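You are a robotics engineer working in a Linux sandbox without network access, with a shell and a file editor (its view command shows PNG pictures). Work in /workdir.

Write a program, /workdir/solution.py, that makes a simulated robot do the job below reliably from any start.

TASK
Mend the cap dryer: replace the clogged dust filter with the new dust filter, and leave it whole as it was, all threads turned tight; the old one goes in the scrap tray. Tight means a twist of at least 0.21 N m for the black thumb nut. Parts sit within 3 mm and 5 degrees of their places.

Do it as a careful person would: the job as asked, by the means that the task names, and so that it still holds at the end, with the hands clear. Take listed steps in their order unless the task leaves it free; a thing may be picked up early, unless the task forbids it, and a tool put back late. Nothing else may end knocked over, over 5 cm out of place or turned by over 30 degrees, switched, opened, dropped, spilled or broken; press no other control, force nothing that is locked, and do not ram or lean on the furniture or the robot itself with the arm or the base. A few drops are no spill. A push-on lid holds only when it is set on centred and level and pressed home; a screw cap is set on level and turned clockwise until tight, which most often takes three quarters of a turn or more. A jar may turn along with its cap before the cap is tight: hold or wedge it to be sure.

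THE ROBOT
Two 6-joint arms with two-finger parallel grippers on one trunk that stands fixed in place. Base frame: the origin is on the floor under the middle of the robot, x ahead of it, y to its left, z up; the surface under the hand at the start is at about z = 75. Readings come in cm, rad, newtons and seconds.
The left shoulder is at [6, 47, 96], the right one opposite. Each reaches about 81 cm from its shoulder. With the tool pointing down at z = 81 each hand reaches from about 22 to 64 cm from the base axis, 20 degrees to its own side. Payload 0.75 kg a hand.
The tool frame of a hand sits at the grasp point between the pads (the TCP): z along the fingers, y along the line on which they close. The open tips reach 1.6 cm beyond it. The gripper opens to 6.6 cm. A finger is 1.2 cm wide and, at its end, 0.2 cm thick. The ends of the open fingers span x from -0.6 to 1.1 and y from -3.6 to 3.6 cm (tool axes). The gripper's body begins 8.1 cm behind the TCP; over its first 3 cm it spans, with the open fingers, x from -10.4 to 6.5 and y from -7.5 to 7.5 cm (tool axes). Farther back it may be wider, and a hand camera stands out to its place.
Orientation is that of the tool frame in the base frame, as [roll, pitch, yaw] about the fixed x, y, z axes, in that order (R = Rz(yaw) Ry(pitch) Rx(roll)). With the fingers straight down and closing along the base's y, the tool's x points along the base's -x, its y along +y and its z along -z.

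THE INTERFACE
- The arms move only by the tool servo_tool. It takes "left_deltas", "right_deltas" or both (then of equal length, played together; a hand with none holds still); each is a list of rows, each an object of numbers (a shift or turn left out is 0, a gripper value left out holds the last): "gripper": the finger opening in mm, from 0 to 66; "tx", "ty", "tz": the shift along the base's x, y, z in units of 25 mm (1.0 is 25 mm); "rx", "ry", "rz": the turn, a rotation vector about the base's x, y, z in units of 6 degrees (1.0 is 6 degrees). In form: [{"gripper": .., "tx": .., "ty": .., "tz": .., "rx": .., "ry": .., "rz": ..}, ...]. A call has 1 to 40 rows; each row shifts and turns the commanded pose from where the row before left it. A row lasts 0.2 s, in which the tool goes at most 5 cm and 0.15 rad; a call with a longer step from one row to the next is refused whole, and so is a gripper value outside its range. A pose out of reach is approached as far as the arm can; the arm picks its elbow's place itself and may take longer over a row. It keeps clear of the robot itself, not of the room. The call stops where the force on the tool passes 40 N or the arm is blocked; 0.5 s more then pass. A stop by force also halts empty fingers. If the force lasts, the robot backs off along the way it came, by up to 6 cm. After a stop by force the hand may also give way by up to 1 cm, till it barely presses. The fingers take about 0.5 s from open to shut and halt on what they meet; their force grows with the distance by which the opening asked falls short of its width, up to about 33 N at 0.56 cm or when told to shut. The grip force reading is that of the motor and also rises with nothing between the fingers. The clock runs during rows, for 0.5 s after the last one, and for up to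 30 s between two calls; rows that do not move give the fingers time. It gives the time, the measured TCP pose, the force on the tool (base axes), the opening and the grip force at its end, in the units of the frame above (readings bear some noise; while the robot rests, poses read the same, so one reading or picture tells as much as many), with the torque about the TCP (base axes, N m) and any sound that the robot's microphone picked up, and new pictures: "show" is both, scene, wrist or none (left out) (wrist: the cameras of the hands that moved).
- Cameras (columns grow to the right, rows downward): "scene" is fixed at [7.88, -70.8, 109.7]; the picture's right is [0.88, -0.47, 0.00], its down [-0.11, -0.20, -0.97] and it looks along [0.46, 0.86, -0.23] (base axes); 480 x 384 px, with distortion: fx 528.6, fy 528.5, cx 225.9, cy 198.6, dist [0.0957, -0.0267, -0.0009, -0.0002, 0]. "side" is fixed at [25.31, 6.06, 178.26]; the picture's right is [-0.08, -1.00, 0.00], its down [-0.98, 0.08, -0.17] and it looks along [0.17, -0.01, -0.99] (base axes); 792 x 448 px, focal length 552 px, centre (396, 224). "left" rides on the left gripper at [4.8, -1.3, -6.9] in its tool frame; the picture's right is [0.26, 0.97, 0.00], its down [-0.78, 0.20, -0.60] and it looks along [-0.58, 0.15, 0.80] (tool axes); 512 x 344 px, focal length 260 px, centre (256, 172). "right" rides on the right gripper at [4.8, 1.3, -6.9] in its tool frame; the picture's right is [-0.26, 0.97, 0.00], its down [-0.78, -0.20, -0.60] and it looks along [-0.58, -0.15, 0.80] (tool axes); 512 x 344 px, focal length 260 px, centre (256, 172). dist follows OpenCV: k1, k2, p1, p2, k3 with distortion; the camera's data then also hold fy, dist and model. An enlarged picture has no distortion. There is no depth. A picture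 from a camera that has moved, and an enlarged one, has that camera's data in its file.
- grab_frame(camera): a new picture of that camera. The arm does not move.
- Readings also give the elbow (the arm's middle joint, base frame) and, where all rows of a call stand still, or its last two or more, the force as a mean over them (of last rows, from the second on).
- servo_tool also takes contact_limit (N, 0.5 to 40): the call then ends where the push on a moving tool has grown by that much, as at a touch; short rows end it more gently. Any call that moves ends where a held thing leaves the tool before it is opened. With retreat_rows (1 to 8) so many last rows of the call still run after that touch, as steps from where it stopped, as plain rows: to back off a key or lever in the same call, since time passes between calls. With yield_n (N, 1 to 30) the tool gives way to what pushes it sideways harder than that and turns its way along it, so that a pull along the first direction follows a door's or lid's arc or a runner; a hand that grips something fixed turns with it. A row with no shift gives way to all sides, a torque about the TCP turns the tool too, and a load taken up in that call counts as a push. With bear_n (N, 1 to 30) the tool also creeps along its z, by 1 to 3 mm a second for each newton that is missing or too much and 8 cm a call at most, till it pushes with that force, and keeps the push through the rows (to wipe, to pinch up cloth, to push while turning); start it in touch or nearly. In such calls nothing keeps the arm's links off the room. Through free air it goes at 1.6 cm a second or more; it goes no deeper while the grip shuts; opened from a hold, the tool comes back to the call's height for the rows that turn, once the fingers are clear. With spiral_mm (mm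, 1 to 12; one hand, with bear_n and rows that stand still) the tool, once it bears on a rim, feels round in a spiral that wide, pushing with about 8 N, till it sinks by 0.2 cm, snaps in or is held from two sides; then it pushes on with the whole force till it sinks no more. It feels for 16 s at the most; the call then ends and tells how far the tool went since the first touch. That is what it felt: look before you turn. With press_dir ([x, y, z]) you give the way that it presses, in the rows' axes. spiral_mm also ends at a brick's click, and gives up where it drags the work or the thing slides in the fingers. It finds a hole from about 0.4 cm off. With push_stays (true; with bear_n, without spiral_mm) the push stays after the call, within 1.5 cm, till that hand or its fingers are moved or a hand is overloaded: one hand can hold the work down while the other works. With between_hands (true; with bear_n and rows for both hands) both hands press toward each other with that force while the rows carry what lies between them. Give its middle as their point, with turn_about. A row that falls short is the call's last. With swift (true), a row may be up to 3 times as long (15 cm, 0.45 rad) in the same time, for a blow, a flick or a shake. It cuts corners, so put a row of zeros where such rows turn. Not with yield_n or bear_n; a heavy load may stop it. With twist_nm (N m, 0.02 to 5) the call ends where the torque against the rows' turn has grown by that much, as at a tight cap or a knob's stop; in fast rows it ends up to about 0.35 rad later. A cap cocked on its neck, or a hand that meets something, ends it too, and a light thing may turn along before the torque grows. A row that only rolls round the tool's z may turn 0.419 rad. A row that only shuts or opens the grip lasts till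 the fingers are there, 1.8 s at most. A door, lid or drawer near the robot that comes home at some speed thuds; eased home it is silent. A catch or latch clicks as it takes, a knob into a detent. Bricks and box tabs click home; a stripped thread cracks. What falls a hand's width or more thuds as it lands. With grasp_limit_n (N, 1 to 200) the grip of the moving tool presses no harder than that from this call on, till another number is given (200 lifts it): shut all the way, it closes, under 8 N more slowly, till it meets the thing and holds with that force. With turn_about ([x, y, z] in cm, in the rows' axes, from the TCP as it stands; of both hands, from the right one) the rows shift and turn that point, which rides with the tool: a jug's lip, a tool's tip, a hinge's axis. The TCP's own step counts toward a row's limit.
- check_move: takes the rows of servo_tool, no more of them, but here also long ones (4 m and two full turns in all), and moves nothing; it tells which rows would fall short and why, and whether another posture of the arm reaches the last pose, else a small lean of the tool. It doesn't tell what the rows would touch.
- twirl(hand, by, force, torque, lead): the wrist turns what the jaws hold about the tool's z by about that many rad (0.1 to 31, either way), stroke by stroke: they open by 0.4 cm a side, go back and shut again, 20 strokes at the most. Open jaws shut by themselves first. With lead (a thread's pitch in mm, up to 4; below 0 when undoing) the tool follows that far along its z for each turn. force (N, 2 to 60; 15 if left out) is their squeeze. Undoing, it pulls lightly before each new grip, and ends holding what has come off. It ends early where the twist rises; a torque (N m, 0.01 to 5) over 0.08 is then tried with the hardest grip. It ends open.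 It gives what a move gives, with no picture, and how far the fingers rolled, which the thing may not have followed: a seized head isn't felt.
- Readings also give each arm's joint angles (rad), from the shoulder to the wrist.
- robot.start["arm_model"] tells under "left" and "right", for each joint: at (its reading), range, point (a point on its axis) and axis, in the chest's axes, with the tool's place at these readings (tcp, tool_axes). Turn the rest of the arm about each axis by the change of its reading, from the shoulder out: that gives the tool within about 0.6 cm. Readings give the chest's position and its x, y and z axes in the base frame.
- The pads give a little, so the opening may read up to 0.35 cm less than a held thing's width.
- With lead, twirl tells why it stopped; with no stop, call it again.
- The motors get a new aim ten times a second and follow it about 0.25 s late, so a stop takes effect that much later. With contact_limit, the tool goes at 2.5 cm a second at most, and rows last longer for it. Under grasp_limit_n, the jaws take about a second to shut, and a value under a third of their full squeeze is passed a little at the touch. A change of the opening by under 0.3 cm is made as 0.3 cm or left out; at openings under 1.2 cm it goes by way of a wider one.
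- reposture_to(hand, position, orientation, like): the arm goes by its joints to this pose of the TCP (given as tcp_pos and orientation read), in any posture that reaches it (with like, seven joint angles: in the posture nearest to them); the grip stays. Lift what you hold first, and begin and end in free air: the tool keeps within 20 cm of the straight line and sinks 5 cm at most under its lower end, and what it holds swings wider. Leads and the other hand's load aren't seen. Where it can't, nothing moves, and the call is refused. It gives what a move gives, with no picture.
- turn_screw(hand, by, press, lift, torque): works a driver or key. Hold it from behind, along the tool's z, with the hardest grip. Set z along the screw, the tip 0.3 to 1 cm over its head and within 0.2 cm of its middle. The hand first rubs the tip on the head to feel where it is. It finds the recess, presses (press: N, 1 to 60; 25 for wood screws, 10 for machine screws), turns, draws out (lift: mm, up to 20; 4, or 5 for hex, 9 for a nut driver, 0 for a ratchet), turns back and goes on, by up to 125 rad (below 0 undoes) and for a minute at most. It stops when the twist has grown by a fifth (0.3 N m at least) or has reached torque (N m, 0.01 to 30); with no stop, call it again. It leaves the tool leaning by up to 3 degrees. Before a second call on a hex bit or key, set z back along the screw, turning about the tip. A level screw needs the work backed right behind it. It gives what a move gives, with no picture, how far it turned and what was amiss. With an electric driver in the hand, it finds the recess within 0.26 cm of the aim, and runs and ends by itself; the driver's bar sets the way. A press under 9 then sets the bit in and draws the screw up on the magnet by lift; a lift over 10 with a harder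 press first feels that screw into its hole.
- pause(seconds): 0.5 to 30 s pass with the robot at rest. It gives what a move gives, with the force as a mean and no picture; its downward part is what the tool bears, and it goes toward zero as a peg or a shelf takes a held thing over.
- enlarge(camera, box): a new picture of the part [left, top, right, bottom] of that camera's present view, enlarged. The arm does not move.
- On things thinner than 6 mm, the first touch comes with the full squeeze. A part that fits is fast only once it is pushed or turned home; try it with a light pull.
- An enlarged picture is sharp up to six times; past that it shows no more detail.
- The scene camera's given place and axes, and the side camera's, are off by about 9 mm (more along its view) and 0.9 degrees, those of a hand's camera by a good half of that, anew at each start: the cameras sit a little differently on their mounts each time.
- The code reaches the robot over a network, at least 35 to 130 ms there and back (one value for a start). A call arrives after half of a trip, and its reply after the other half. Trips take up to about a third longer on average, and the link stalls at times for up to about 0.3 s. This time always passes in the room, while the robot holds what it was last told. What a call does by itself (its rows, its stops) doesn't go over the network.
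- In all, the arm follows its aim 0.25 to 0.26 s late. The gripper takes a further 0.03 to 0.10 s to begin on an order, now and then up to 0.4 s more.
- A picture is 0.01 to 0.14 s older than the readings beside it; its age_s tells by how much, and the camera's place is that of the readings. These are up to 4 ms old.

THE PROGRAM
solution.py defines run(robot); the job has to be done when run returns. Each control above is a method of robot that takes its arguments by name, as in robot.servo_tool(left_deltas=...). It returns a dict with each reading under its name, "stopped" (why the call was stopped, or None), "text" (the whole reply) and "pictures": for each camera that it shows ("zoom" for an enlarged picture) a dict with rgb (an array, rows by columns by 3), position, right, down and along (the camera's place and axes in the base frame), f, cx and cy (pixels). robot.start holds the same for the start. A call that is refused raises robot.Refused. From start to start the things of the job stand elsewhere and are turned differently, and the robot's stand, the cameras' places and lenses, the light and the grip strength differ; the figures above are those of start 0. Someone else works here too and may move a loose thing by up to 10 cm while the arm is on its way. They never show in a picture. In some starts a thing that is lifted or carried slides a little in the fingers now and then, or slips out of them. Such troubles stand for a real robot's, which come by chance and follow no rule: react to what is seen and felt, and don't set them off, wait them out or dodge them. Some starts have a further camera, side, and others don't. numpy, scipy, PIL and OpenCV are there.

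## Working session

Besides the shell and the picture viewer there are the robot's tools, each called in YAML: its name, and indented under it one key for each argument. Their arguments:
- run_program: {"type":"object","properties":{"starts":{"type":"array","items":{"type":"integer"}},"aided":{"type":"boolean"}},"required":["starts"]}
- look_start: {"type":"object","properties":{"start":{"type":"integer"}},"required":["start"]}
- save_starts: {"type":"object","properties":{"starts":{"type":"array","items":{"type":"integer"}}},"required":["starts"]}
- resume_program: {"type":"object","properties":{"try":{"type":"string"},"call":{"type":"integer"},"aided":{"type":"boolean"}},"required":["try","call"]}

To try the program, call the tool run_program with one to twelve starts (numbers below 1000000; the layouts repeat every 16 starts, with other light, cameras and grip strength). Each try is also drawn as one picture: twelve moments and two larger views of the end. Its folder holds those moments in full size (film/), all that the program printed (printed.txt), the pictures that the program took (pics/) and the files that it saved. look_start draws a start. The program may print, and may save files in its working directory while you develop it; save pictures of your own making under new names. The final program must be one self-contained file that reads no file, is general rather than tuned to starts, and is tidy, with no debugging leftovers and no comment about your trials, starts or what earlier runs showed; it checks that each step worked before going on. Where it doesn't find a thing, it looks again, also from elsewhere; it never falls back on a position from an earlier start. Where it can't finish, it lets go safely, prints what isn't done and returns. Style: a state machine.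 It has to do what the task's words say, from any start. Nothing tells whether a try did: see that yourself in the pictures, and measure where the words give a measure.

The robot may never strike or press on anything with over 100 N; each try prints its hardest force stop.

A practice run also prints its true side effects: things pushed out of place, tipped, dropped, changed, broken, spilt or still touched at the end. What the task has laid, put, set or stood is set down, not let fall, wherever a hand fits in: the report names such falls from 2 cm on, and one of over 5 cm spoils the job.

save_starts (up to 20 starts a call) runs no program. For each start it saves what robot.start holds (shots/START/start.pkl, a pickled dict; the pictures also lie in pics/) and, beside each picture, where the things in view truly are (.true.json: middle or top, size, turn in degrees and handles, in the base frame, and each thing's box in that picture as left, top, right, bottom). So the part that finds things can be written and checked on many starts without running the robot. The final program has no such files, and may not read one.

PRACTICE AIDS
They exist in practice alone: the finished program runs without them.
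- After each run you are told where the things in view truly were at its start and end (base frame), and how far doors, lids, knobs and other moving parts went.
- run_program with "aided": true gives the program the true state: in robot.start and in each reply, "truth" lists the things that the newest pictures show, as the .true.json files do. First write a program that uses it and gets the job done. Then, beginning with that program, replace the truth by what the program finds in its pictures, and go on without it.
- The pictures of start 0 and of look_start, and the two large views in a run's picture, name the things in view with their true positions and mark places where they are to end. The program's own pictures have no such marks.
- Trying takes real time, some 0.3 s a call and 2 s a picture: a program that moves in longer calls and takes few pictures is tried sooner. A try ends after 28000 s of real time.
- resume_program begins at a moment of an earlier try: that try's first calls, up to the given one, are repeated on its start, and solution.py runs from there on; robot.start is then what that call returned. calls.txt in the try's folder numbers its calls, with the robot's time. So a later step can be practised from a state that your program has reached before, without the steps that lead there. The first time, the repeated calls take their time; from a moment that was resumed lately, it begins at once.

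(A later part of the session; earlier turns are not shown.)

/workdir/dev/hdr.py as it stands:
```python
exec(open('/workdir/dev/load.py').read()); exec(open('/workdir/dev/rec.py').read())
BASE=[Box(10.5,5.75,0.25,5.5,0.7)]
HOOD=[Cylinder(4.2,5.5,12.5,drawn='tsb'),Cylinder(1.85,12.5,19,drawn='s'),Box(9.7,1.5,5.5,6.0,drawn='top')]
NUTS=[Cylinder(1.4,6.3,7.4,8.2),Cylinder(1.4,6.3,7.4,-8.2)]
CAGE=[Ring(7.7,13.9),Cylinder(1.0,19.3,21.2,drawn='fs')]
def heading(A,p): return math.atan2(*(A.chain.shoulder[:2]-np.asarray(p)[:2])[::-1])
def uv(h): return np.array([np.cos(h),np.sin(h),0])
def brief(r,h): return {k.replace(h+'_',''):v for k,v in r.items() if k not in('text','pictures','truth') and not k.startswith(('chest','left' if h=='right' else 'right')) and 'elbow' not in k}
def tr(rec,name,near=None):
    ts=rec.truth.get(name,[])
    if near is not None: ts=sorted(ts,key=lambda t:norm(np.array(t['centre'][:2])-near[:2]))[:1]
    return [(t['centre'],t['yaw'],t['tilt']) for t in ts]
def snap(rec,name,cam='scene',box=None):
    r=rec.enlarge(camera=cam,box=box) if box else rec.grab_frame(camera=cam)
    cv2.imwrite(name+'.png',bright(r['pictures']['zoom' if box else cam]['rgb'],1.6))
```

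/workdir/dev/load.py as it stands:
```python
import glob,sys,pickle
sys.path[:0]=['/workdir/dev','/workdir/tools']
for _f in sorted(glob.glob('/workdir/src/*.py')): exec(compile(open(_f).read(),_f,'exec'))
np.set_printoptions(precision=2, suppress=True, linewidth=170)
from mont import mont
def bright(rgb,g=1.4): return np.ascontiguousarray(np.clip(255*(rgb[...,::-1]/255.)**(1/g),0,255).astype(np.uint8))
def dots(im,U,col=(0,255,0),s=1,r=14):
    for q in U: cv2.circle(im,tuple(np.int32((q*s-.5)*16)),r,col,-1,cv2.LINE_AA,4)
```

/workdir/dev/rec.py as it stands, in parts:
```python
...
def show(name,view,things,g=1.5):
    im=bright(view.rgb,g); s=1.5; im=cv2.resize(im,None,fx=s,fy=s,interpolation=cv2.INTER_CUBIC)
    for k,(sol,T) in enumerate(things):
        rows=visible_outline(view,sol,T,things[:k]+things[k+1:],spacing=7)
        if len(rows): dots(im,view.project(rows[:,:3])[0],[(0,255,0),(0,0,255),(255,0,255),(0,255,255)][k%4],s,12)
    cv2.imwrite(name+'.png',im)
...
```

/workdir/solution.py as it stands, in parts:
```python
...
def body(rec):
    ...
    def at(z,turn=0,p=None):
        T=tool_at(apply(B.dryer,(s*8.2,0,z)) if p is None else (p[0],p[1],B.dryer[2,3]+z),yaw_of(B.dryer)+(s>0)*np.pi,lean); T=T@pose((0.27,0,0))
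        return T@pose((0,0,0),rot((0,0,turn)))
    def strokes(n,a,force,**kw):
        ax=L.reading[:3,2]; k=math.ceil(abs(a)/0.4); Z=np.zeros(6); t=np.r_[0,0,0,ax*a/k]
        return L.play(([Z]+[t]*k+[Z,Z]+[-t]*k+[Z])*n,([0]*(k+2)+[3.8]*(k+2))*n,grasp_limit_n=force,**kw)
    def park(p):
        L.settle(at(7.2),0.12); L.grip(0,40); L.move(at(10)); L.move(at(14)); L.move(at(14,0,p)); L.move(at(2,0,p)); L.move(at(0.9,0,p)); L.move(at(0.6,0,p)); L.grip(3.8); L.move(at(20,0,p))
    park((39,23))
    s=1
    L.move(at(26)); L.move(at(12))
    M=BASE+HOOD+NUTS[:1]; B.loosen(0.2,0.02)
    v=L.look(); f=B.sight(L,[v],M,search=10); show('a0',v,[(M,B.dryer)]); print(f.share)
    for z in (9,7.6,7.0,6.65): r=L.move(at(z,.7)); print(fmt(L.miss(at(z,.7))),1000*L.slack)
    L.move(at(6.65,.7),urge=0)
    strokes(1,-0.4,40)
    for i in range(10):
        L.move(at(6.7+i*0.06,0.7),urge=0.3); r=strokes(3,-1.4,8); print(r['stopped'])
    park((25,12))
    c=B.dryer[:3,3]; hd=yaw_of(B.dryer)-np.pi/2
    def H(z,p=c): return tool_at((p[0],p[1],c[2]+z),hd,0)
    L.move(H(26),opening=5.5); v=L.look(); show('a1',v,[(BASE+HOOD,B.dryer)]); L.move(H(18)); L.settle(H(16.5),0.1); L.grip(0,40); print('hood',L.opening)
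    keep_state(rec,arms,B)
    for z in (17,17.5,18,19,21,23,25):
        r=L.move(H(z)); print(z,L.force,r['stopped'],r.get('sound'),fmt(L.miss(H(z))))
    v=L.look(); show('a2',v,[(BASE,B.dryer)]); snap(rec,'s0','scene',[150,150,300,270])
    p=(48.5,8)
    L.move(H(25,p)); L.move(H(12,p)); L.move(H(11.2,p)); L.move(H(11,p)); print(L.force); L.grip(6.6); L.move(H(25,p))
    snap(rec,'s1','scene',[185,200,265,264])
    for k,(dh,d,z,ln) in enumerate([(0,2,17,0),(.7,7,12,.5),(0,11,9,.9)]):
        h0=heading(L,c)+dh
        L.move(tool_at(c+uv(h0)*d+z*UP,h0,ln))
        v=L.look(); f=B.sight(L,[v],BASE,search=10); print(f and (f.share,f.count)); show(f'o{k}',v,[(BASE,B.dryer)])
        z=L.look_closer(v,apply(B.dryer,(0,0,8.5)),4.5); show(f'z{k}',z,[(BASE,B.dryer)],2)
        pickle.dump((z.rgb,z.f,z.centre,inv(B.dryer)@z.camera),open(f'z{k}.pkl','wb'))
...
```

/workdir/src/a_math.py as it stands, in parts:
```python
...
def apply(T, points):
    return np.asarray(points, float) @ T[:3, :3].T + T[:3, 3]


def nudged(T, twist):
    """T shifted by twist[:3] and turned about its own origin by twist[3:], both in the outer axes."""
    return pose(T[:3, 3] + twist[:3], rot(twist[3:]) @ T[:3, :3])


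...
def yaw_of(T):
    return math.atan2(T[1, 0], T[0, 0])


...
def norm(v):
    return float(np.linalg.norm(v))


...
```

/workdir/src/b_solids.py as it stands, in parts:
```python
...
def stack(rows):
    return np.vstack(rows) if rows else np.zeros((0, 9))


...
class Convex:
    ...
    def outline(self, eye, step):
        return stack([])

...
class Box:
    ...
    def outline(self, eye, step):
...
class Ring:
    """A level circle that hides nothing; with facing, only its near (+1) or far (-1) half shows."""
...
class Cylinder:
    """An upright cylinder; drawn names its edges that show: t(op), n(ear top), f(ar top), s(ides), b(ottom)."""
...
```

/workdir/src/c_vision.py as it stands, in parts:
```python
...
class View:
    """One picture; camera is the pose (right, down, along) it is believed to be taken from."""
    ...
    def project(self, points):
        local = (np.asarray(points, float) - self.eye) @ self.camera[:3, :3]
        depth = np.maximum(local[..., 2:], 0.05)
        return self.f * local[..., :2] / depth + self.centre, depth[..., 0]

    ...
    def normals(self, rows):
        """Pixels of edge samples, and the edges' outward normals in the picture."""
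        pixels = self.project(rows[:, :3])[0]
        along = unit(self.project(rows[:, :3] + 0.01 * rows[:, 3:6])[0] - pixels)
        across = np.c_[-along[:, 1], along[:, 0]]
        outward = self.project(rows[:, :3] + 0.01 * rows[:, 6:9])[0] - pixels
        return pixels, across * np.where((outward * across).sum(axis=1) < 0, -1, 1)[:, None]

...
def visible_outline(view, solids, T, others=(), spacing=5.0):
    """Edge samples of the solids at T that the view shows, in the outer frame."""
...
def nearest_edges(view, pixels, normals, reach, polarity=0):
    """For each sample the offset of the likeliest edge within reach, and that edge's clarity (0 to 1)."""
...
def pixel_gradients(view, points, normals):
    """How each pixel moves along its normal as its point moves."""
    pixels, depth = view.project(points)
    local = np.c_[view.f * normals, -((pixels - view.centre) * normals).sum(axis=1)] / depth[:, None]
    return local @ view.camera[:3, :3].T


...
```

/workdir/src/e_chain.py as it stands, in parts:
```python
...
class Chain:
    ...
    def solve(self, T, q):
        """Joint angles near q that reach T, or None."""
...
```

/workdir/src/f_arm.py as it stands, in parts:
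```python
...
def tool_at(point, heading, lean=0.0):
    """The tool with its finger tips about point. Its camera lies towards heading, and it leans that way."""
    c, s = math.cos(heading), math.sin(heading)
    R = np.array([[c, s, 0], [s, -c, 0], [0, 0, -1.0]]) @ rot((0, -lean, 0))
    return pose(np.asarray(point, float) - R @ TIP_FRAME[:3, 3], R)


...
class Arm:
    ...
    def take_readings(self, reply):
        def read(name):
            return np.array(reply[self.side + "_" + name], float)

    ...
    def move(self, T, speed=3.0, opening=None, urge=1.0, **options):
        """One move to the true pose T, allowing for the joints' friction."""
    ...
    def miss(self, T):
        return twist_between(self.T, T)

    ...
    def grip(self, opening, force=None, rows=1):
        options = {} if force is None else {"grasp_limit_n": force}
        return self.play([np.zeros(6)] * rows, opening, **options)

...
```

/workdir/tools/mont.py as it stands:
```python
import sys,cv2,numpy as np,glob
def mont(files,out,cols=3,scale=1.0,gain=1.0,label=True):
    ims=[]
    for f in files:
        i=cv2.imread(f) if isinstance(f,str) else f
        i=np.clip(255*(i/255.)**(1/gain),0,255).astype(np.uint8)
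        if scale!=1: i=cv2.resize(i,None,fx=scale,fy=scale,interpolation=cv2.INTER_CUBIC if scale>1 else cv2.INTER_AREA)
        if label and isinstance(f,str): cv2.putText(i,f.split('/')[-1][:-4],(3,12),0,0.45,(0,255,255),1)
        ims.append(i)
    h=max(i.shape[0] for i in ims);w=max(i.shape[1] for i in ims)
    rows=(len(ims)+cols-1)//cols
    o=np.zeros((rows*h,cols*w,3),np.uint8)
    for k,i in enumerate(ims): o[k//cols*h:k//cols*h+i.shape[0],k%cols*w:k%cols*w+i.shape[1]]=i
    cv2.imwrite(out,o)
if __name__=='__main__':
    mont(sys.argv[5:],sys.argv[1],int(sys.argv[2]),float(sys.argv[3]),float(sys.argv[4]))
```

View /workdir/v/m.png

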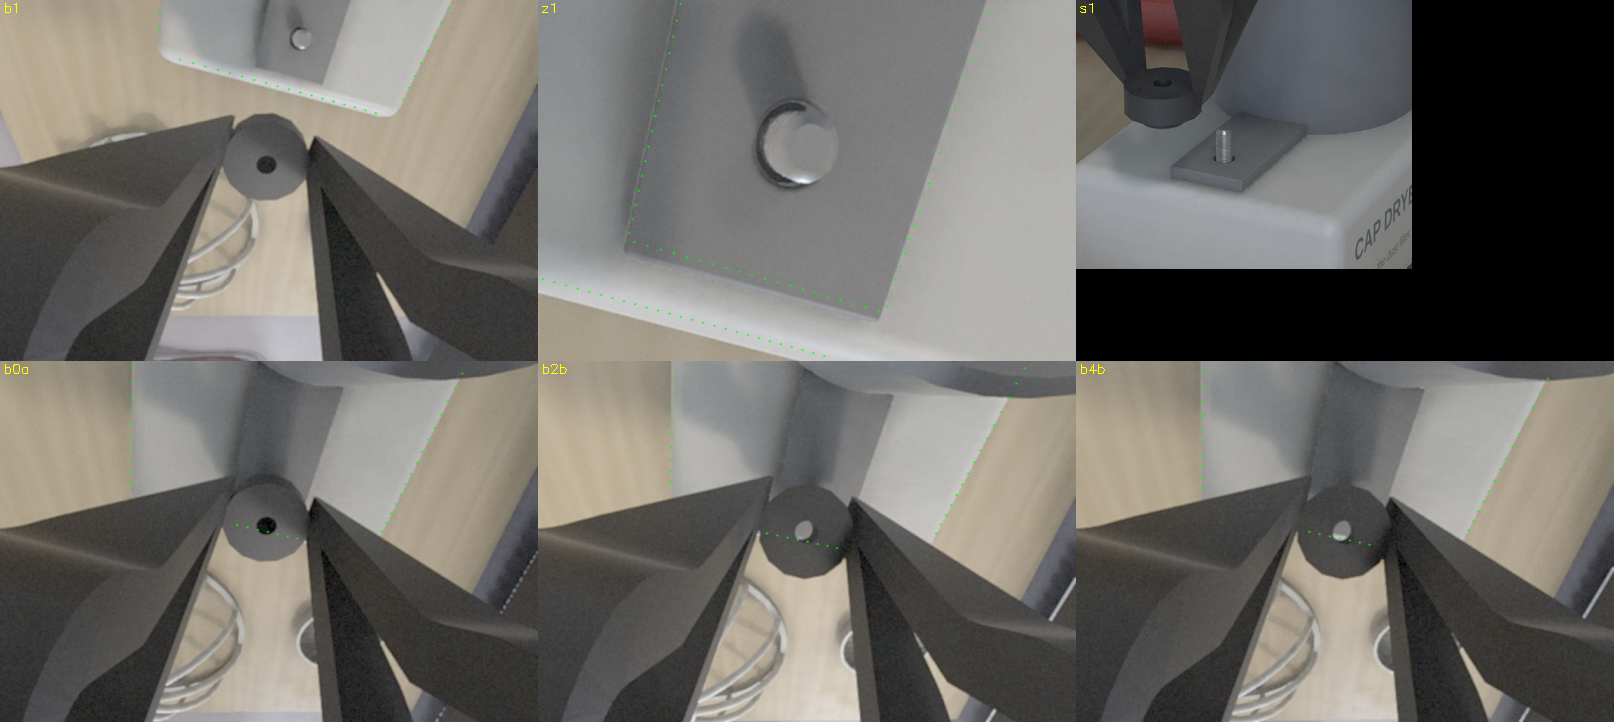

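```bash
cd /workdir; cat > tools/trace.py <<'EOF'
exec(open('/workdir/dev/load.py').read())
log=pickle.load(open(sys.argv[1]+'/log.pkl','rb')); h=sys.argv[2]; a,b=float(sys.argv[3]),float(sys.argv[4])
for i,(name,kw,r) in enumerate(log):
    if 't' in r and a<=r['t']<=b and h+'_tcp_pos' in r and name not in('grab_frame','enlarge'):
        print(i,'%.1f'%r['t'],name[:5],len(kw.get(h+'_deltas',[])),r[h+'_tcp_pos'],r[h+'_contact_force'],r[h+'_moment'],r[h+'_gripper_width'],r[h+'_finger_force'],(r.get('stopped') or '')[:70],r.get('sound') or r.get('heard') or '')
EOF
python3 tools/trace.py runs/016_start4 left 350 500; ls runs/016_start4/film
```

```text
22 350.2 servo 1 [32.28, 1.85, 84.29] [-1.4, 0.9, 3.0] [0.19, 0.2, 0.04] 3.83 0.0  
23 350.9 servo 1 [32.25, 1.9, 83.85] [1.0, -2.3, 3.9] [0.25, 0.06, 0.04] 3.83 0.0  
24 351.7 servo 1 [32.31, 1.97, 83.81] [2.6, -5.9, 0.2] [0.24, 0.02, 0.01] 3.83 0.0  
25 353.7 servo 6 [32.26, 1.95, 83.83] [-6.2, 10.4, -0.4] [-0.2, -0.2, -0.07] 3.83 0.0  
26 354.5 servo 1 [32.35, 1.92, 83.92] [-4.9, 9.1, -1.2] [-0.29, -0.06, 0.01] 3.83 0.0  
27 373.4 servo 36 [32.49, 1.98, 83.36] [8.4, -15.3, -2.7] [0.28, 0.02, 0.04] 3.83 0.0  
28 374.2 servo 1 [32.46, 2.05, 83.69] [7.8, -15.6, -2.9] [0.1, -0.02, 0.0] 3.83 0.0  
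29 385.4 servo 36 [32.35, 2.07, 83.58] [2.4, -3.4, -4.9] [-0.2, -0.22, -0.03] 3.86 0.0  
30 386.4 servo 1 [32.29, 2.07, 83.79] [2.3, -1.8, -3.7] [0.08, -0.03, 0.01] 3.86 0.1  
31 397.1 servo 36 [32.16, 1.83, 83.79] [7.0, -13.3, -2.8] [0.02, -0.09, -0.02] 3.76 0.0  
32 397.9 servo 1 [32.29, 1.93, 83.81] [5.2, -8.9, -3.6] [-0.02, -0.07, -0.03] 3.76 0.0  
33 408.5 servo 36 [32.25, 1.91, 83.87] [5.6, -11.0, -3.6] [-0.04, -0.09, -0.06] 3.83 0.2  
34 409.2 servo 1 [32.32, 1.92, 83.99] [8.1, -16.1, -2.4] [0.29, 0.03, 0.03] 3.83 0.1  
35 419.6 servo 36 [32.25, 1.95, 83.86] [7.3, -14.2, -3.8] [0.13, -0.03, 0.01] 3.8 0.0  
36 420.5 servo 1 [32.3, 1.96, 83.99] [7.2, -15.0, -2.2] [0.25, 0.02, 0.0] 3.8 0.0  
37 431.4 servo 36 [32.35, 1.88, 83.97] [8.7, -16.4, -3.1] [0.29, 0.02, 0.03] 3.8 0.1  
38 432.2 servo 1 [32.35, 1.89, 83.99] [7.7, -15.3, -3.1] [-0.11, -0.07, -0.01] 3.8 0.1  
39 442.8 servo 36 [32.3, 1.99, 84.03] [5.9, -12.0, -2.7] [0.06, -0.05, 0.01] 3.76 0.1  
40 443.6 servo 1 [32.28, 2.02, 84.05] [5.3, -8.9, -3.1] [0.14, -0.02, 0.01] 3.76 0.0  
41 453.3 servo 36 [32.4, 2.17, 84.54] [6.4, -12.4, 3.6] [0.28, 0.15, 0.05] 2.61 6.1 stopped in row 29 (left hand): the held thing left the tool; the comma 
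42 455.6 servo 9 [32.84, 2.15, 84.44] [4.3, -6.6, -0.7] [0.14, -0.08, 0.09] 2.61 6.3  
43 465.2 servo 36 [32.24, 1.91, 84.43] [-0.4, 1.7, -1.4] [-0.11, -0.13, -0.01] 3.8 0.1  
44 466.0 servo 1 [32.27, 1.92, 84.13] [5.5, -10.0, 0.3] [0.17, 0.19, 0.07] 3.8 0.0  
45 480.8 servo 36 [32.62, 2.17, 83.73] [9.8, -16.3, -1.1] [0.24, 0.01, 0.03] 3.86 0.9  
46 482.7 servo 7 [32.1, 1.82, 84.16] [8.4, -14.4, -4.4] [-0.29, -0.12, -0.05] 3.86 0.1  
47 483.5 servo 1 [32.12, 1.85, 84.36] [3.3, -7.2, -5.5] [-0.22, -0.2, -0.07] 3.86 0.2  
48 484.4 servo 1 [32.18, 1.86, 84.82] [1.7, -3.9, -4.6] [0.05, -0.05, -0.08] 3.83 0.0  
49 485.1 servo 1 [32.47, 1.85, 84.8] [0.9, -2.2, 2.0] [0.27, 0.02, 0.02] 3.83 0.1  
50 485.9 servo 1 [32.51, 1.86, 84.8] [-0.9, 2.5, 2.0] [-0.21, 0.01, 0.01] 3.83 0.0  
51 486.7 servo 1 [32.46, 1.87, 84.74] [-1.6, 2.7, 2.7] [-0.02, -0.09, -0.08] 3.83 0.1  
52 487.6 servo 1 [32.55, 1.92, 84.74] [-5.0, 11.3, 3.7] [-0.26, -0.26, -0.06] 2.48 32.9  
53 488.4 servo 1 [32.28, 2.4, 85.48] [2.9, -2.4, -15.0] [-0.4, -0.3, -0.04] 2.48 33.3  
54 489.4 servo 2 [32.7, 2.01, 89.25] [13.8, -22.3, -21.8] [-0.25, -0.35, -0.02] 2.51 32.8  
55 490.2 servo 5 [32.47, 2.3, 88.46] [-6.2, 12.8, -9.8] [-0.42, 0.02, -0.03] 2.51 32.5 stopped in row 2 (left hand): the force on the tool passed its limit a 
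56 491.8 servo 5 [27.09, 9.4, 83.57] [9.5, -15.0, 27.2] [0.14, 0.51, 0.17] 1.91 33.0  
57 492.8 servo 2 [27.11, 9.4, 83.55] [-0.5, 0.9, 3.2] [-0.09, 0.52, 0.06] 1.91 33.2 stopped in row 2 (left hand): the force on the tool passed its limit a 
58 493.9 servo 3 [27.11, 9.4, 83.55] [-1.3, 1.9, 2.4] [-0.19, 0.24, 0.02] 1.91 33.4 stopped in row 3 (left hand): the force on the tool passed its limit a 
59 494.9 servo 1 [27.21, 9.39, 83.61] [-0.4, 1.5, 0.1] [-0.1, -0.13, -0.09] 3.8 0.1  
60 496.5 servo 5 [25.71, 11.66, 97.01] [0.4, -1.1, -4.3] [-0.14, -0.2, -0.05] 3.8 0.1  
61 499.7 servo 13 [34.44, 10.1, 103.2] [-7.9, 10.2, -5.1] [-0.16, -0.19, -0.02] 5.51 0.0  
00_322s.png
01_344s.png
02_344s.png
03_373s.png
04_397s.png
05_420s.png
06_420s.png
07_443s.png
08_481s.png
09_507s.png
10_507s.png
11_511s.png
```

```bash
cd /workdir; python3 - <<'EOF'
s=open('solution.py').read()
s=s.replace("""    for i in range(10):
        L.move(at(6.7+i*0.06,0.7),urge=0.3); r=strokes(3,-1.4,8); print(r['stopped'])
""","""    for i in range(12):
        L.move(at(6.7+min(.6,i*0.06),0.7),urge=0.3); r=strokes(3,-1.4,8); print(r['stopped'],fmt(L.miss(at(6.7+min(.6,i*0.06),0.7))))
        if r['stopped']: L.grip(3.8)
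""")
s=s.replace("L.grip(0,40); L.move(at(10));","L.grip(0,40); L.move(at(7.6)); print('pull',L.force,fmt(L.miss(at(7.6)))); assert L.force[2]>-9; L.move(at(10));")
s=s.replace("hd=yaw_of(B.dryer)-np.pi/2","hd=yaw_of(B.dryer)-np.pi/2").replace("p=(48.5,8)","p=(47.5,13)")
s=s.replace("def H(z,p=c): return tool_at((p[0],p[1],c[2]+z),hd,0)","def H(z,p=c): return tool_at((p[0],p[1],c[2]+z),hd,0.1)")
open('solution.py','w').write(s)
EOF
```

```text
(no output)
```

resume_program:
  try: "014_start4"
  call: 131
  aided: true

```text
start 4: the program ran to its end; ended at 551 s after 100 calls; force stops 3, the hardest at 54 N; side effects: none; picture: runs/017_start4/film.png
truly, at the start (base frame, cm): dryer base middle [34.0, 10.4, 81.5], turned -103.0 degrees; dust filter middle [29.4, 32.5, 77.0], turned 156.0 degrees; air hood middle [34.0, 10.4, 88.0], turned -103.0 degrees; dome cage middle [34.0, 10.4, 93.1], turned -103.0 degrees; black thumb nut middle [35.9, 18.4, 82.5], turned -103.0 degrees; black thumb nut middle [32.2, 2.4, 82.5], turned -103.0 degrees; dryer scrap top [46.4, -11.9, 76.2], turned -90.0 degrees; cap dryer board middle [36.6, 12.6, 75.4], turned -90.0 degrees; scrap tray middle [46.4, -11.9, 77.0], turned -90.0 degrees; cap dryer leaflet middle [70.8, 7.0, 88.3], turned -91.0 degrees; box lid middle [51.3, 60.8, 85.0], turned -88.0 degrees
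truly, at the end (base frame, cm): dryer base middle [34.1, 10.2, 81.5], turned -103.0 degrees; dust filter middle [29.5, 32.3, 77.0], turned 156.0 degrees; charcoal filter middle [34.1, 10.3, 84.8], turned -101.0 degrees; filter guard middle [34.1, 10.3, 86.6], turned -101.0 degrees; air hood middle [48.1, 13.4, 82.5], turned -103.0 degrees; dome cage middle [45.0, 32.1, 79.7], turned -11.0 degrees; black thumb nut middle [39.5, 23.5, 76.5], turned -92.0 degrees; black thumb nut middle [35.9, -17.1, 76.5], turned -96.0 degrees; clogged dust filter middle [34.1, 10.3, 82.5], turned -103.0 degrees; dryer scrap top [46.4, -12.1, 76.2], turned -91.0 degrees; cap dryer board middle [36.7, 12.4, 75.4], turned -90.0 degrees; cap brush middle [45.9, -32.8, 76.6], turned -62.0 degrees; scrap tray middle [46.4, -12.1, 77.0], turned -91.0 degrees; lint roller roll middle [47.2, -50.7, 77.6], turned to 0.0 degrees (shut 0.0, open 360.0); lint roller middle [46.5, -55.8, 77.6], turned 82.0 degrees
truly, parts that move: lint roller roll turns from 0 (shut) to 360 (open) degrees: 0 at the start, 0 to 0 on the way, 0 at the end
```

```bash
cd /workdir; d=$(ls -d runs/* | tail -1); echo $d; cut -c1-230 $d/log.txt; rm v/m.png; python3 tools/mont.py v/m.png 3 0.7 1.0 $d/a1.png $d/a2.png $d/s1.png $d/z0.png $d/z1.png $d/z2.png
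```

```text
runs/017_start4
pull [-0.8 -1.3 -6.6] [-0.01  0.03 -0.05] [ 0.1 -0.1 -0.1]
0.8396946564885496
[ 0.   -0.41  0.6 ] [-0.4 -1.1  0.1] [ 2. 13.  3. -2. -2. -2.]
[-0.21 -0.01 -0.22] [ 0.3 -0.2  0. ] [ 2. 13.  3. -2. -2.  2.]
[ 0.14  0.   -0.12] [ 0.   0.5 -0.1] [-2. 13. -3.  2.  2. -2.]
[ 0.21 -0.13  0.38] [-0.6 -0.  -0.1] [-2.    8.06 -3.    2.   -1.94 -2.  ]
None [-0.52 -0.25  0.39] [-0.5  0.1 -0.6]
None [0.52 0.1  0.7 ] [-0.6 -0.3  0.3]
None [ 0.15 -0.21  0.55] [-0.6 -0.7  0.1]
None [0.04 0.08 0.4 ] [-0.4 -0.2  0.4]
None [ 0.11 -0.13  0.52] [-0.5 -0.1 -0.2]
None [ 0.06 -0.09  0.4 ] [-0.5  0.   0.1]
None [ 0.   -0.    0.19] [-0.4 -0.1 -0.1]
None [ 0.08 -0.06  0.31] [-0.4 -0.2  0.2]
None [ 0.08 -0.04  0.47] [-0.3 -0.4 -0.1]
None [ 0.09 -0.07  0.4 ] [-0.5 -0.1 -0.1]
stopped in row 6 (left hand): the held thing left the tool; the commanded pose is now the measured one [-0.14  0.   -0.82] [  2.2  13.3 -78.1]
None [ 0.04  0.22 -0.35] [-0.  -1.3 -0.3]
pull [-2.8  2.7 -4. ] [ 0.07 -0.04  0.02] [-0.3  0.   0. ]
hood 3.4
STATE at call 202
17 [ 0.5 -1.5 -6.1] None None [0.13 0.06 0.2 ] [-0.1 -0.3  0.1]
17.5 [ 0.5 -2.7 -7.3] None None [0.11 0.01 0.11] [ 0.1 -0.   0.1]
18 [-0.4 -1.6 -6.9] None None [0.04 0.07 0.12] [-0.1 -0.1  0.2]
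19 [ 2.1 -1.  -5.5] None None [-0.1  -0.03 -0.17] [ 0.1  0.2 -0.1]
21 [ 0.4 -2.1 -6.3] None None [-0.1  -0.03 -0.19] [0.  0.2 0. ]
23 [ 0.5 -0.8 -6.2] None None [-0.09 -0.03 -0.05] [0.  0.2 0.1]
25 [ 0.7 -1.4 -5.5] None None [-0.02 -0.01 -0.03] [-0.2 -0.3  0. ]
[ 1.5 -0.2  3.1]
(0.881578947368421, 67)
(0.8095238095238095, 68)
(0.8559322033898306, 101)
[{'name': 'dryer base', 'centre': [34.1, 10.2, 81.5], 'size': [21.0, 11.5, 11.5], 'yaw': -103.0, 'tilt': 0, 'foot_top_z': [75.8, 87.3]}]
[{'name': 'dust filter', 'centre': [29.5, 32.3, 77.0], 'size': [7.2, 7.2, 2.5], 'yaw': 156.0, 'tilt': 0, 'foot_top_z': [75.8, 78.3]}]
[{'name': 'filter guard', 'centre': [34.1, 10.3, 86.6], 'size': [7.2, 7.2, 1.7], 'yaw': -101.0, 'tilt': 0, 'foot_top_z': [85.8, 87.5]}]
[{'name': 'air hood', 'centre': [48.1, 13.4, 82.5], 'size': [19.4, 8.4, 13.5], 'yaw': -103.0, 'tilt': 0, 'foot_top_z': [75.8, 89.3]}]
[{'name': 'dome cage', 'centre': [45.0, 32.1, 79.7], 'size': [15.4, 15.4, 7.8], 'yaw': -11.0, 'tilt': 0, 'foot_top_z': [75.8, 83.6]}]
[{'name': 'black thumb nut', 'centre': [39.5, 23.5, 76.5], 'size': [2.8, 2.8, 1.4], 'yaw': -92.0, 'tilt': 0, 'foot_top_z': [75.8, 77.2]}, {'name': 'black thumb nut', 'centre': [35.9, -17.1, 76.5], 'size': [2.8, 2.8, 1.4], 'yaw': -
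[{'name': 'dryer scrap', 'top': [46.4, -12.1, 76.2], 'size': [11.9, 11.9], 'yaw': -91.0}]
[{'name': 'cap dryer board', 'centre': [36.7, 12.4, 75.4], 'size': [64.0, 35.0, 0.8], 'yaw': -90.0, 'tilt': 0, 'foot_top_z': [75.0, 75.8]}]
[{'name': 'scrap tray', 'centre': [46.4, -12.1, 77.0], 'size': [12.5, 12.5, 2.5], 'yaw': -91.0, 'tilt': 0, 'foot_top_z': [75.8, 78.3]}]
[{'name': 'cap brush', 'centre': [45.9, -32.8, 76.6], 'size': [17.5, 3.8, 3.2], 'yaw': -62.0, 'tilt': 0, 'foot_top_z': [75.0, 78.2]}]
[{'name': 'cap dryer leaflet', 'centre': [70.8, 7.0, 88.3], 'size': [42.0, 19.3, 26.5], 'yaw': -91.0, 'tilt': 0, 'foot_top_z': [75.0, 101.5]}]
[{'name': 'lint roller roll', 'centre': [47.2, -50.7, 77.6], 'moves': 'turns', 'axis': [0.14, 0.99, 0.0], 'pivot': [46.5, -56.0, 77.6], 'now': 0.0, 'shut_open': [0.0, 360.0]}]
[{'name': 'lint roller', 'centre': [46.5, -55.8, 77.6], 'size': [21.3, 3.0, 2.9], 'yaw': 82.0, 'tilt': 0, 'foot_top_z': [76.2, 79.0], 'handles': [[45.7, -61.4, 77.6]]}]
[{'name': 'baseball cap', 'centre': [54.4, 60.4, 82.4], 'corners': [[65.7, 63.1, 83.0], [40.6, 67.8, 78.8], [39.8, 55.6, 78.0], [62.3, 53.0, 81.0]], 'top_z': 85.4, 'own_corners': [[41.5, 68.4, 78.8], [41.5, 54.1, 77.7], [62.3, 53.
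[{'name': 'box lid', 'centre': [51.3, 60.8, 85.0], 'size': [23.3, 36.7, 1.5], 'yaw': -88.0, 'tilt': 0, 'foot_top_z': [84.2, 85.8]}]
[{'name': 'storage box', 'centre': [51.3, 60.8, 80.0], 'size': [22.4, 35.8, 10.0], 'yaw': -88.0, 'tilt': 0, 'foot_top_z': [75.0, 85.0]}]
[{'name': 'charcoal filter', 'centre': [34.1, 10.3, 84.8], 'size': [7.2, 7.2, 2.0], 'yaw': -101.0, 'tilt': 0, 'foot_top_z': [83.8, 85.8]}]
[{'name': 'clogged dust filter', 'centre': [34.1, 10.3, 82.5], 'size': [7.2, 7.2, 2.5], 'yaw': -103.0, 'tilt': 0, 'foot_top_z': [81.3, 83.8]}]
STATE at call 231
```

View /workdir/v/m.png

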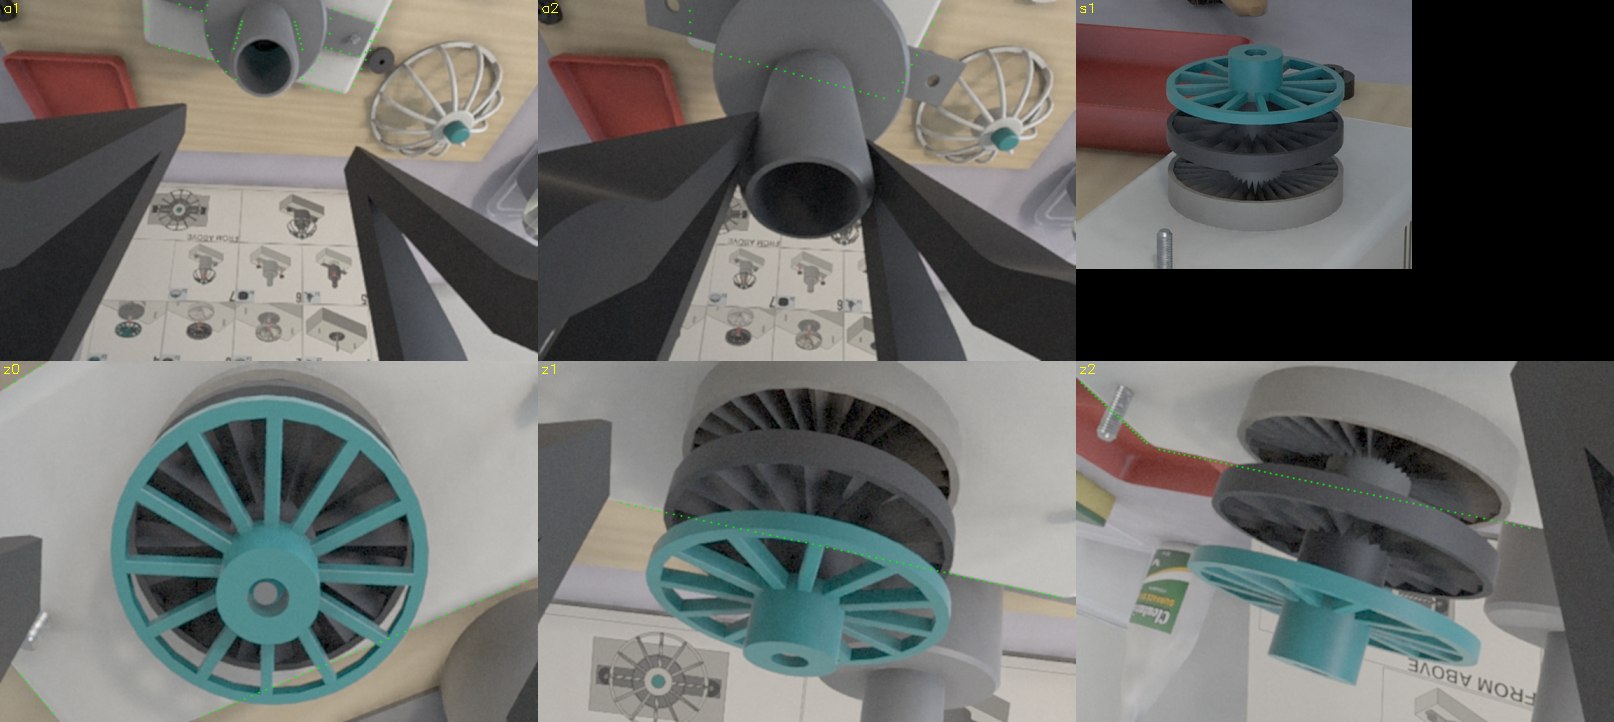

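```bash
cd /workdir; cat > dev/parfit.py <<'EOF'
def load_view(path):
    rgb,f,c,cam=pickle.load(open(path,'rb')); return View(dict(rgb=rgb,f=f,cx=c[0],cy=c[1]),cam)
def parfit(views,make,p0,sig,T=np.eye(4),free_cam=(0.15,0.006),reaches=(8,6,4,3,2,2),others=()):
    """make(p)-> solids; fits p and each view's camera"""
    names=list(p0); p=np.array([p0[k] for k in names],float); pr=p.copy(); n=len(p); dc=np.zeros((len(views),6))
    W=np.diag(1/np.r_[[sig.get(k,sig['*']) for k in names],np.tile([free_cam[0]]*3+[free_cam[1]]*3,len(views))]**2)
    for reach in reaches:
        Js,ms,cs=[],[],[]
        for vi,v in enumerate(views):
            eye=apply(inv(T),v.eye); step=5*max(norm(eye),8)/v.f
            sol=make(dict(zip(names,p)))
            rows=visible_outline(v,sol,T,others); px,nr=v.normals(rows); fo,cl=nearest_edges(v,px,nr,reach)
            J=np.zeros((len(rows),len(W)))
            from scipy.spatial import cKDTree
            for k in range(n):
                q=p.copy(); q[k]+=0.004
                r2=stack([s.outline(eye,step) for s in make(dict(zip(names,q)))]); P2=apply(T,r2[:,:3])
                d,i=cKDTree(np.c_[P2,r2[:,6:]@T[:3,:3].T*3]).query(np.c_[rows[:,:3],rows[:,6:]*3])
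                J[:,k]=np.where(d<0.02,((v.project(P2[i])[0]-px)*nr).sum(1)/0.004,0)
            g=-pixel_gradients(v,rows[:,:3],nr); J[:,n+6*vi:n+6*vi+6]=np.c_[g,np.cross(rows[:,:3]-v.eye,g)]
            Js.append(J);ms.append(fo);cs.append(cl)
        J,m,c=np.vstack(Js),np.concatenate(ms),np.concatenate(cs); st=np.zeros(len(W))
        for sc in (.6,.4,.3):
            w=c/(1+((m-J@st)/(sc*reach+.1))**2)**2; H=J.T@(J*w[:,None])+W
            st=np.linalg.solve(H,J.T@(w*m)+W@np.r_[pr-p,-dc.ravel()])
        p+=st[:n]
        for vi,v in enumerate(views): d=st[n+6*vi:n+6*vi+6]; dc[vi]+=d; v.camera=nudged(v.camera,d)
    sd=np.sqrt(np.diag(np.linalg.inv(H)))[:n]
    print(' '.join('%s=%.3f(%.0f)'%(k,a,1000*s) for k,a,s in zip(names,p,sd)),'share %.2f'%((np.abs(m-J@st)<1)&(c>.2)).mean())
    return dict(zip(names,p))
EOF
cat > /tmp/g.py <<'EOF'
exec(open('/workdir/dev/hdr.py').read()); exec(open('/workdir/dev/parfit.py').read())
vs=[load_view(f'runs/017_start4/z{k}.pkl') for k in range(3)]
def make(p):
    S=[]
    for n,z,top in (('o',5.5,8.0),('c',8.0,10.0),('g',10.0,11.7)):
        x=p[n+'x']
        S+=[Cylinder(p[n+'r'],z,z+p[n+'h'],x),Cylinder(p[n+'hub'],z+p[n+'h'],top,x,'ts'),Ring(p[n+'in'],z+p[n+'h']+.05*0+0.0,x)]
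    S+=[Ring(p['hole'],11.7,p['gx']),Cylinder(p['sr'],5.5,7.0,8.2,'s'),Cylinder(p['sr'],5.5,7.0,-8.2,'s')]
    return S
p0=dict(ox=0,cx=0,gx=0,oh=1.2,ch=.7,gh=.4,ohub=1.1,chub=1.1,ghub=1.1,oin=3.35,cin=3.35,gin=3.3,hole=.43,sr=.25); p0.update({'or':3.58,'cr':3.58,'gr':3.58})
p=parfit(vs,make,p0,{'*':.2,'gr':.005},reaches=(14,10,8,6,4,3,2,2))
for k,v in enumerate(vs): show(f'v/p{k}',v,[(make(p),np.eye(4))],2)
mont([f'v/p{k}.png' for k in range(3)],'v/m.png',3,0.8)
EOF
python3 /tmp/g.py
```

```text
ox=-0.029(27) cx=-0.027(27) gx=-0.030(27) oh=1.201(4) ch=0.712(3) gh=0.409(3) ohub=1.111(15) chub=1.117(12) ghub=1.097(4) oin=3.363(4) cin=3.363(5) gin=3.251(3) hole=0.441(6) sr=0.235(10) or=3.594(4) cr=3.577(4) gr=3.581(3) share 0.84
```

View /workdir/v/m.png

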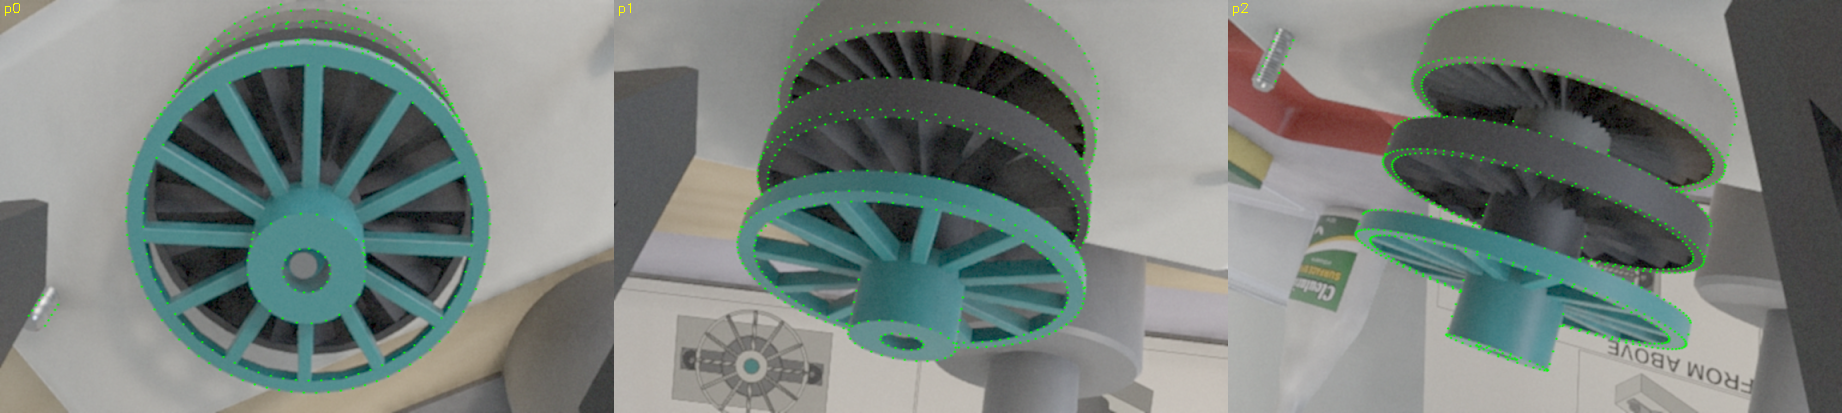

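```bash
cd /workdir; cat > /tmp/g.py <<'EOF'
exec(open('/workdir/dev/hdr.py').read())
# gripper hull overlay on scene zooms
log=pickle.load(open('runs/012_start4/log.pkl','rb'))
class Rb: start=pickle.load(open('shots/4/start.pkl','rb'))
A=Arm(Rb,'left'); A.offsets=np.radians([-0.04,-0.03,0.27,1.93,0.2,1.57])
ims=[]
def box(x0,x1,y0,y1,z0,z1): 
    P=np.array([[x,y,z] for x in(x0,x1) for y in(y0,y1) for z in(z0,z1)]); return [(P[i],P[j]) for i in range(8) for j in range(i) if bin(i^j).count('1')==1]
for name,kw,r in log:
    if name=='servo_tool': A.take_readings(r)
    if name=='enlarge' and kw['camera']=='scene':
        v=View(r['pictures']['zoom']); im=cv2.resize(bright(v.rgb,2),None,fx=1.3,fy=1.3)
        # align the camera on the nut
        for sol,col in ((box(-2.5,2.5,-7.5,7.5,-11.5,-8.1),(0,255,0)),(box(-10.4,-5.5,-2.3,2.3,-13.5,-8.3),(0,0,255)),(box(4.4,6.7,-2.7,-0.2,-9.2,-6.4),(255,255,0)),(box(-2.8,2.8,-2.8,2.8,-22,-11.5),(255,0,255)),(box(-.23,.77,-A.opening/2,A.opening/2,1.5,1.5),(0,255,255))):
            for a,b in sol:
                p=v.project(apply(A.T,[a,b]))[0]*1.3; cv2.line(im,tuple(np.int32(p[0])),tuple(np.int32(p[1])),col,1,cv2.LINE_AA)
        ims.append(im)
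mont(ims,'v/m.png',3,1)
EOF
python3 /tmp/g.py
```

```text
(no output)
```

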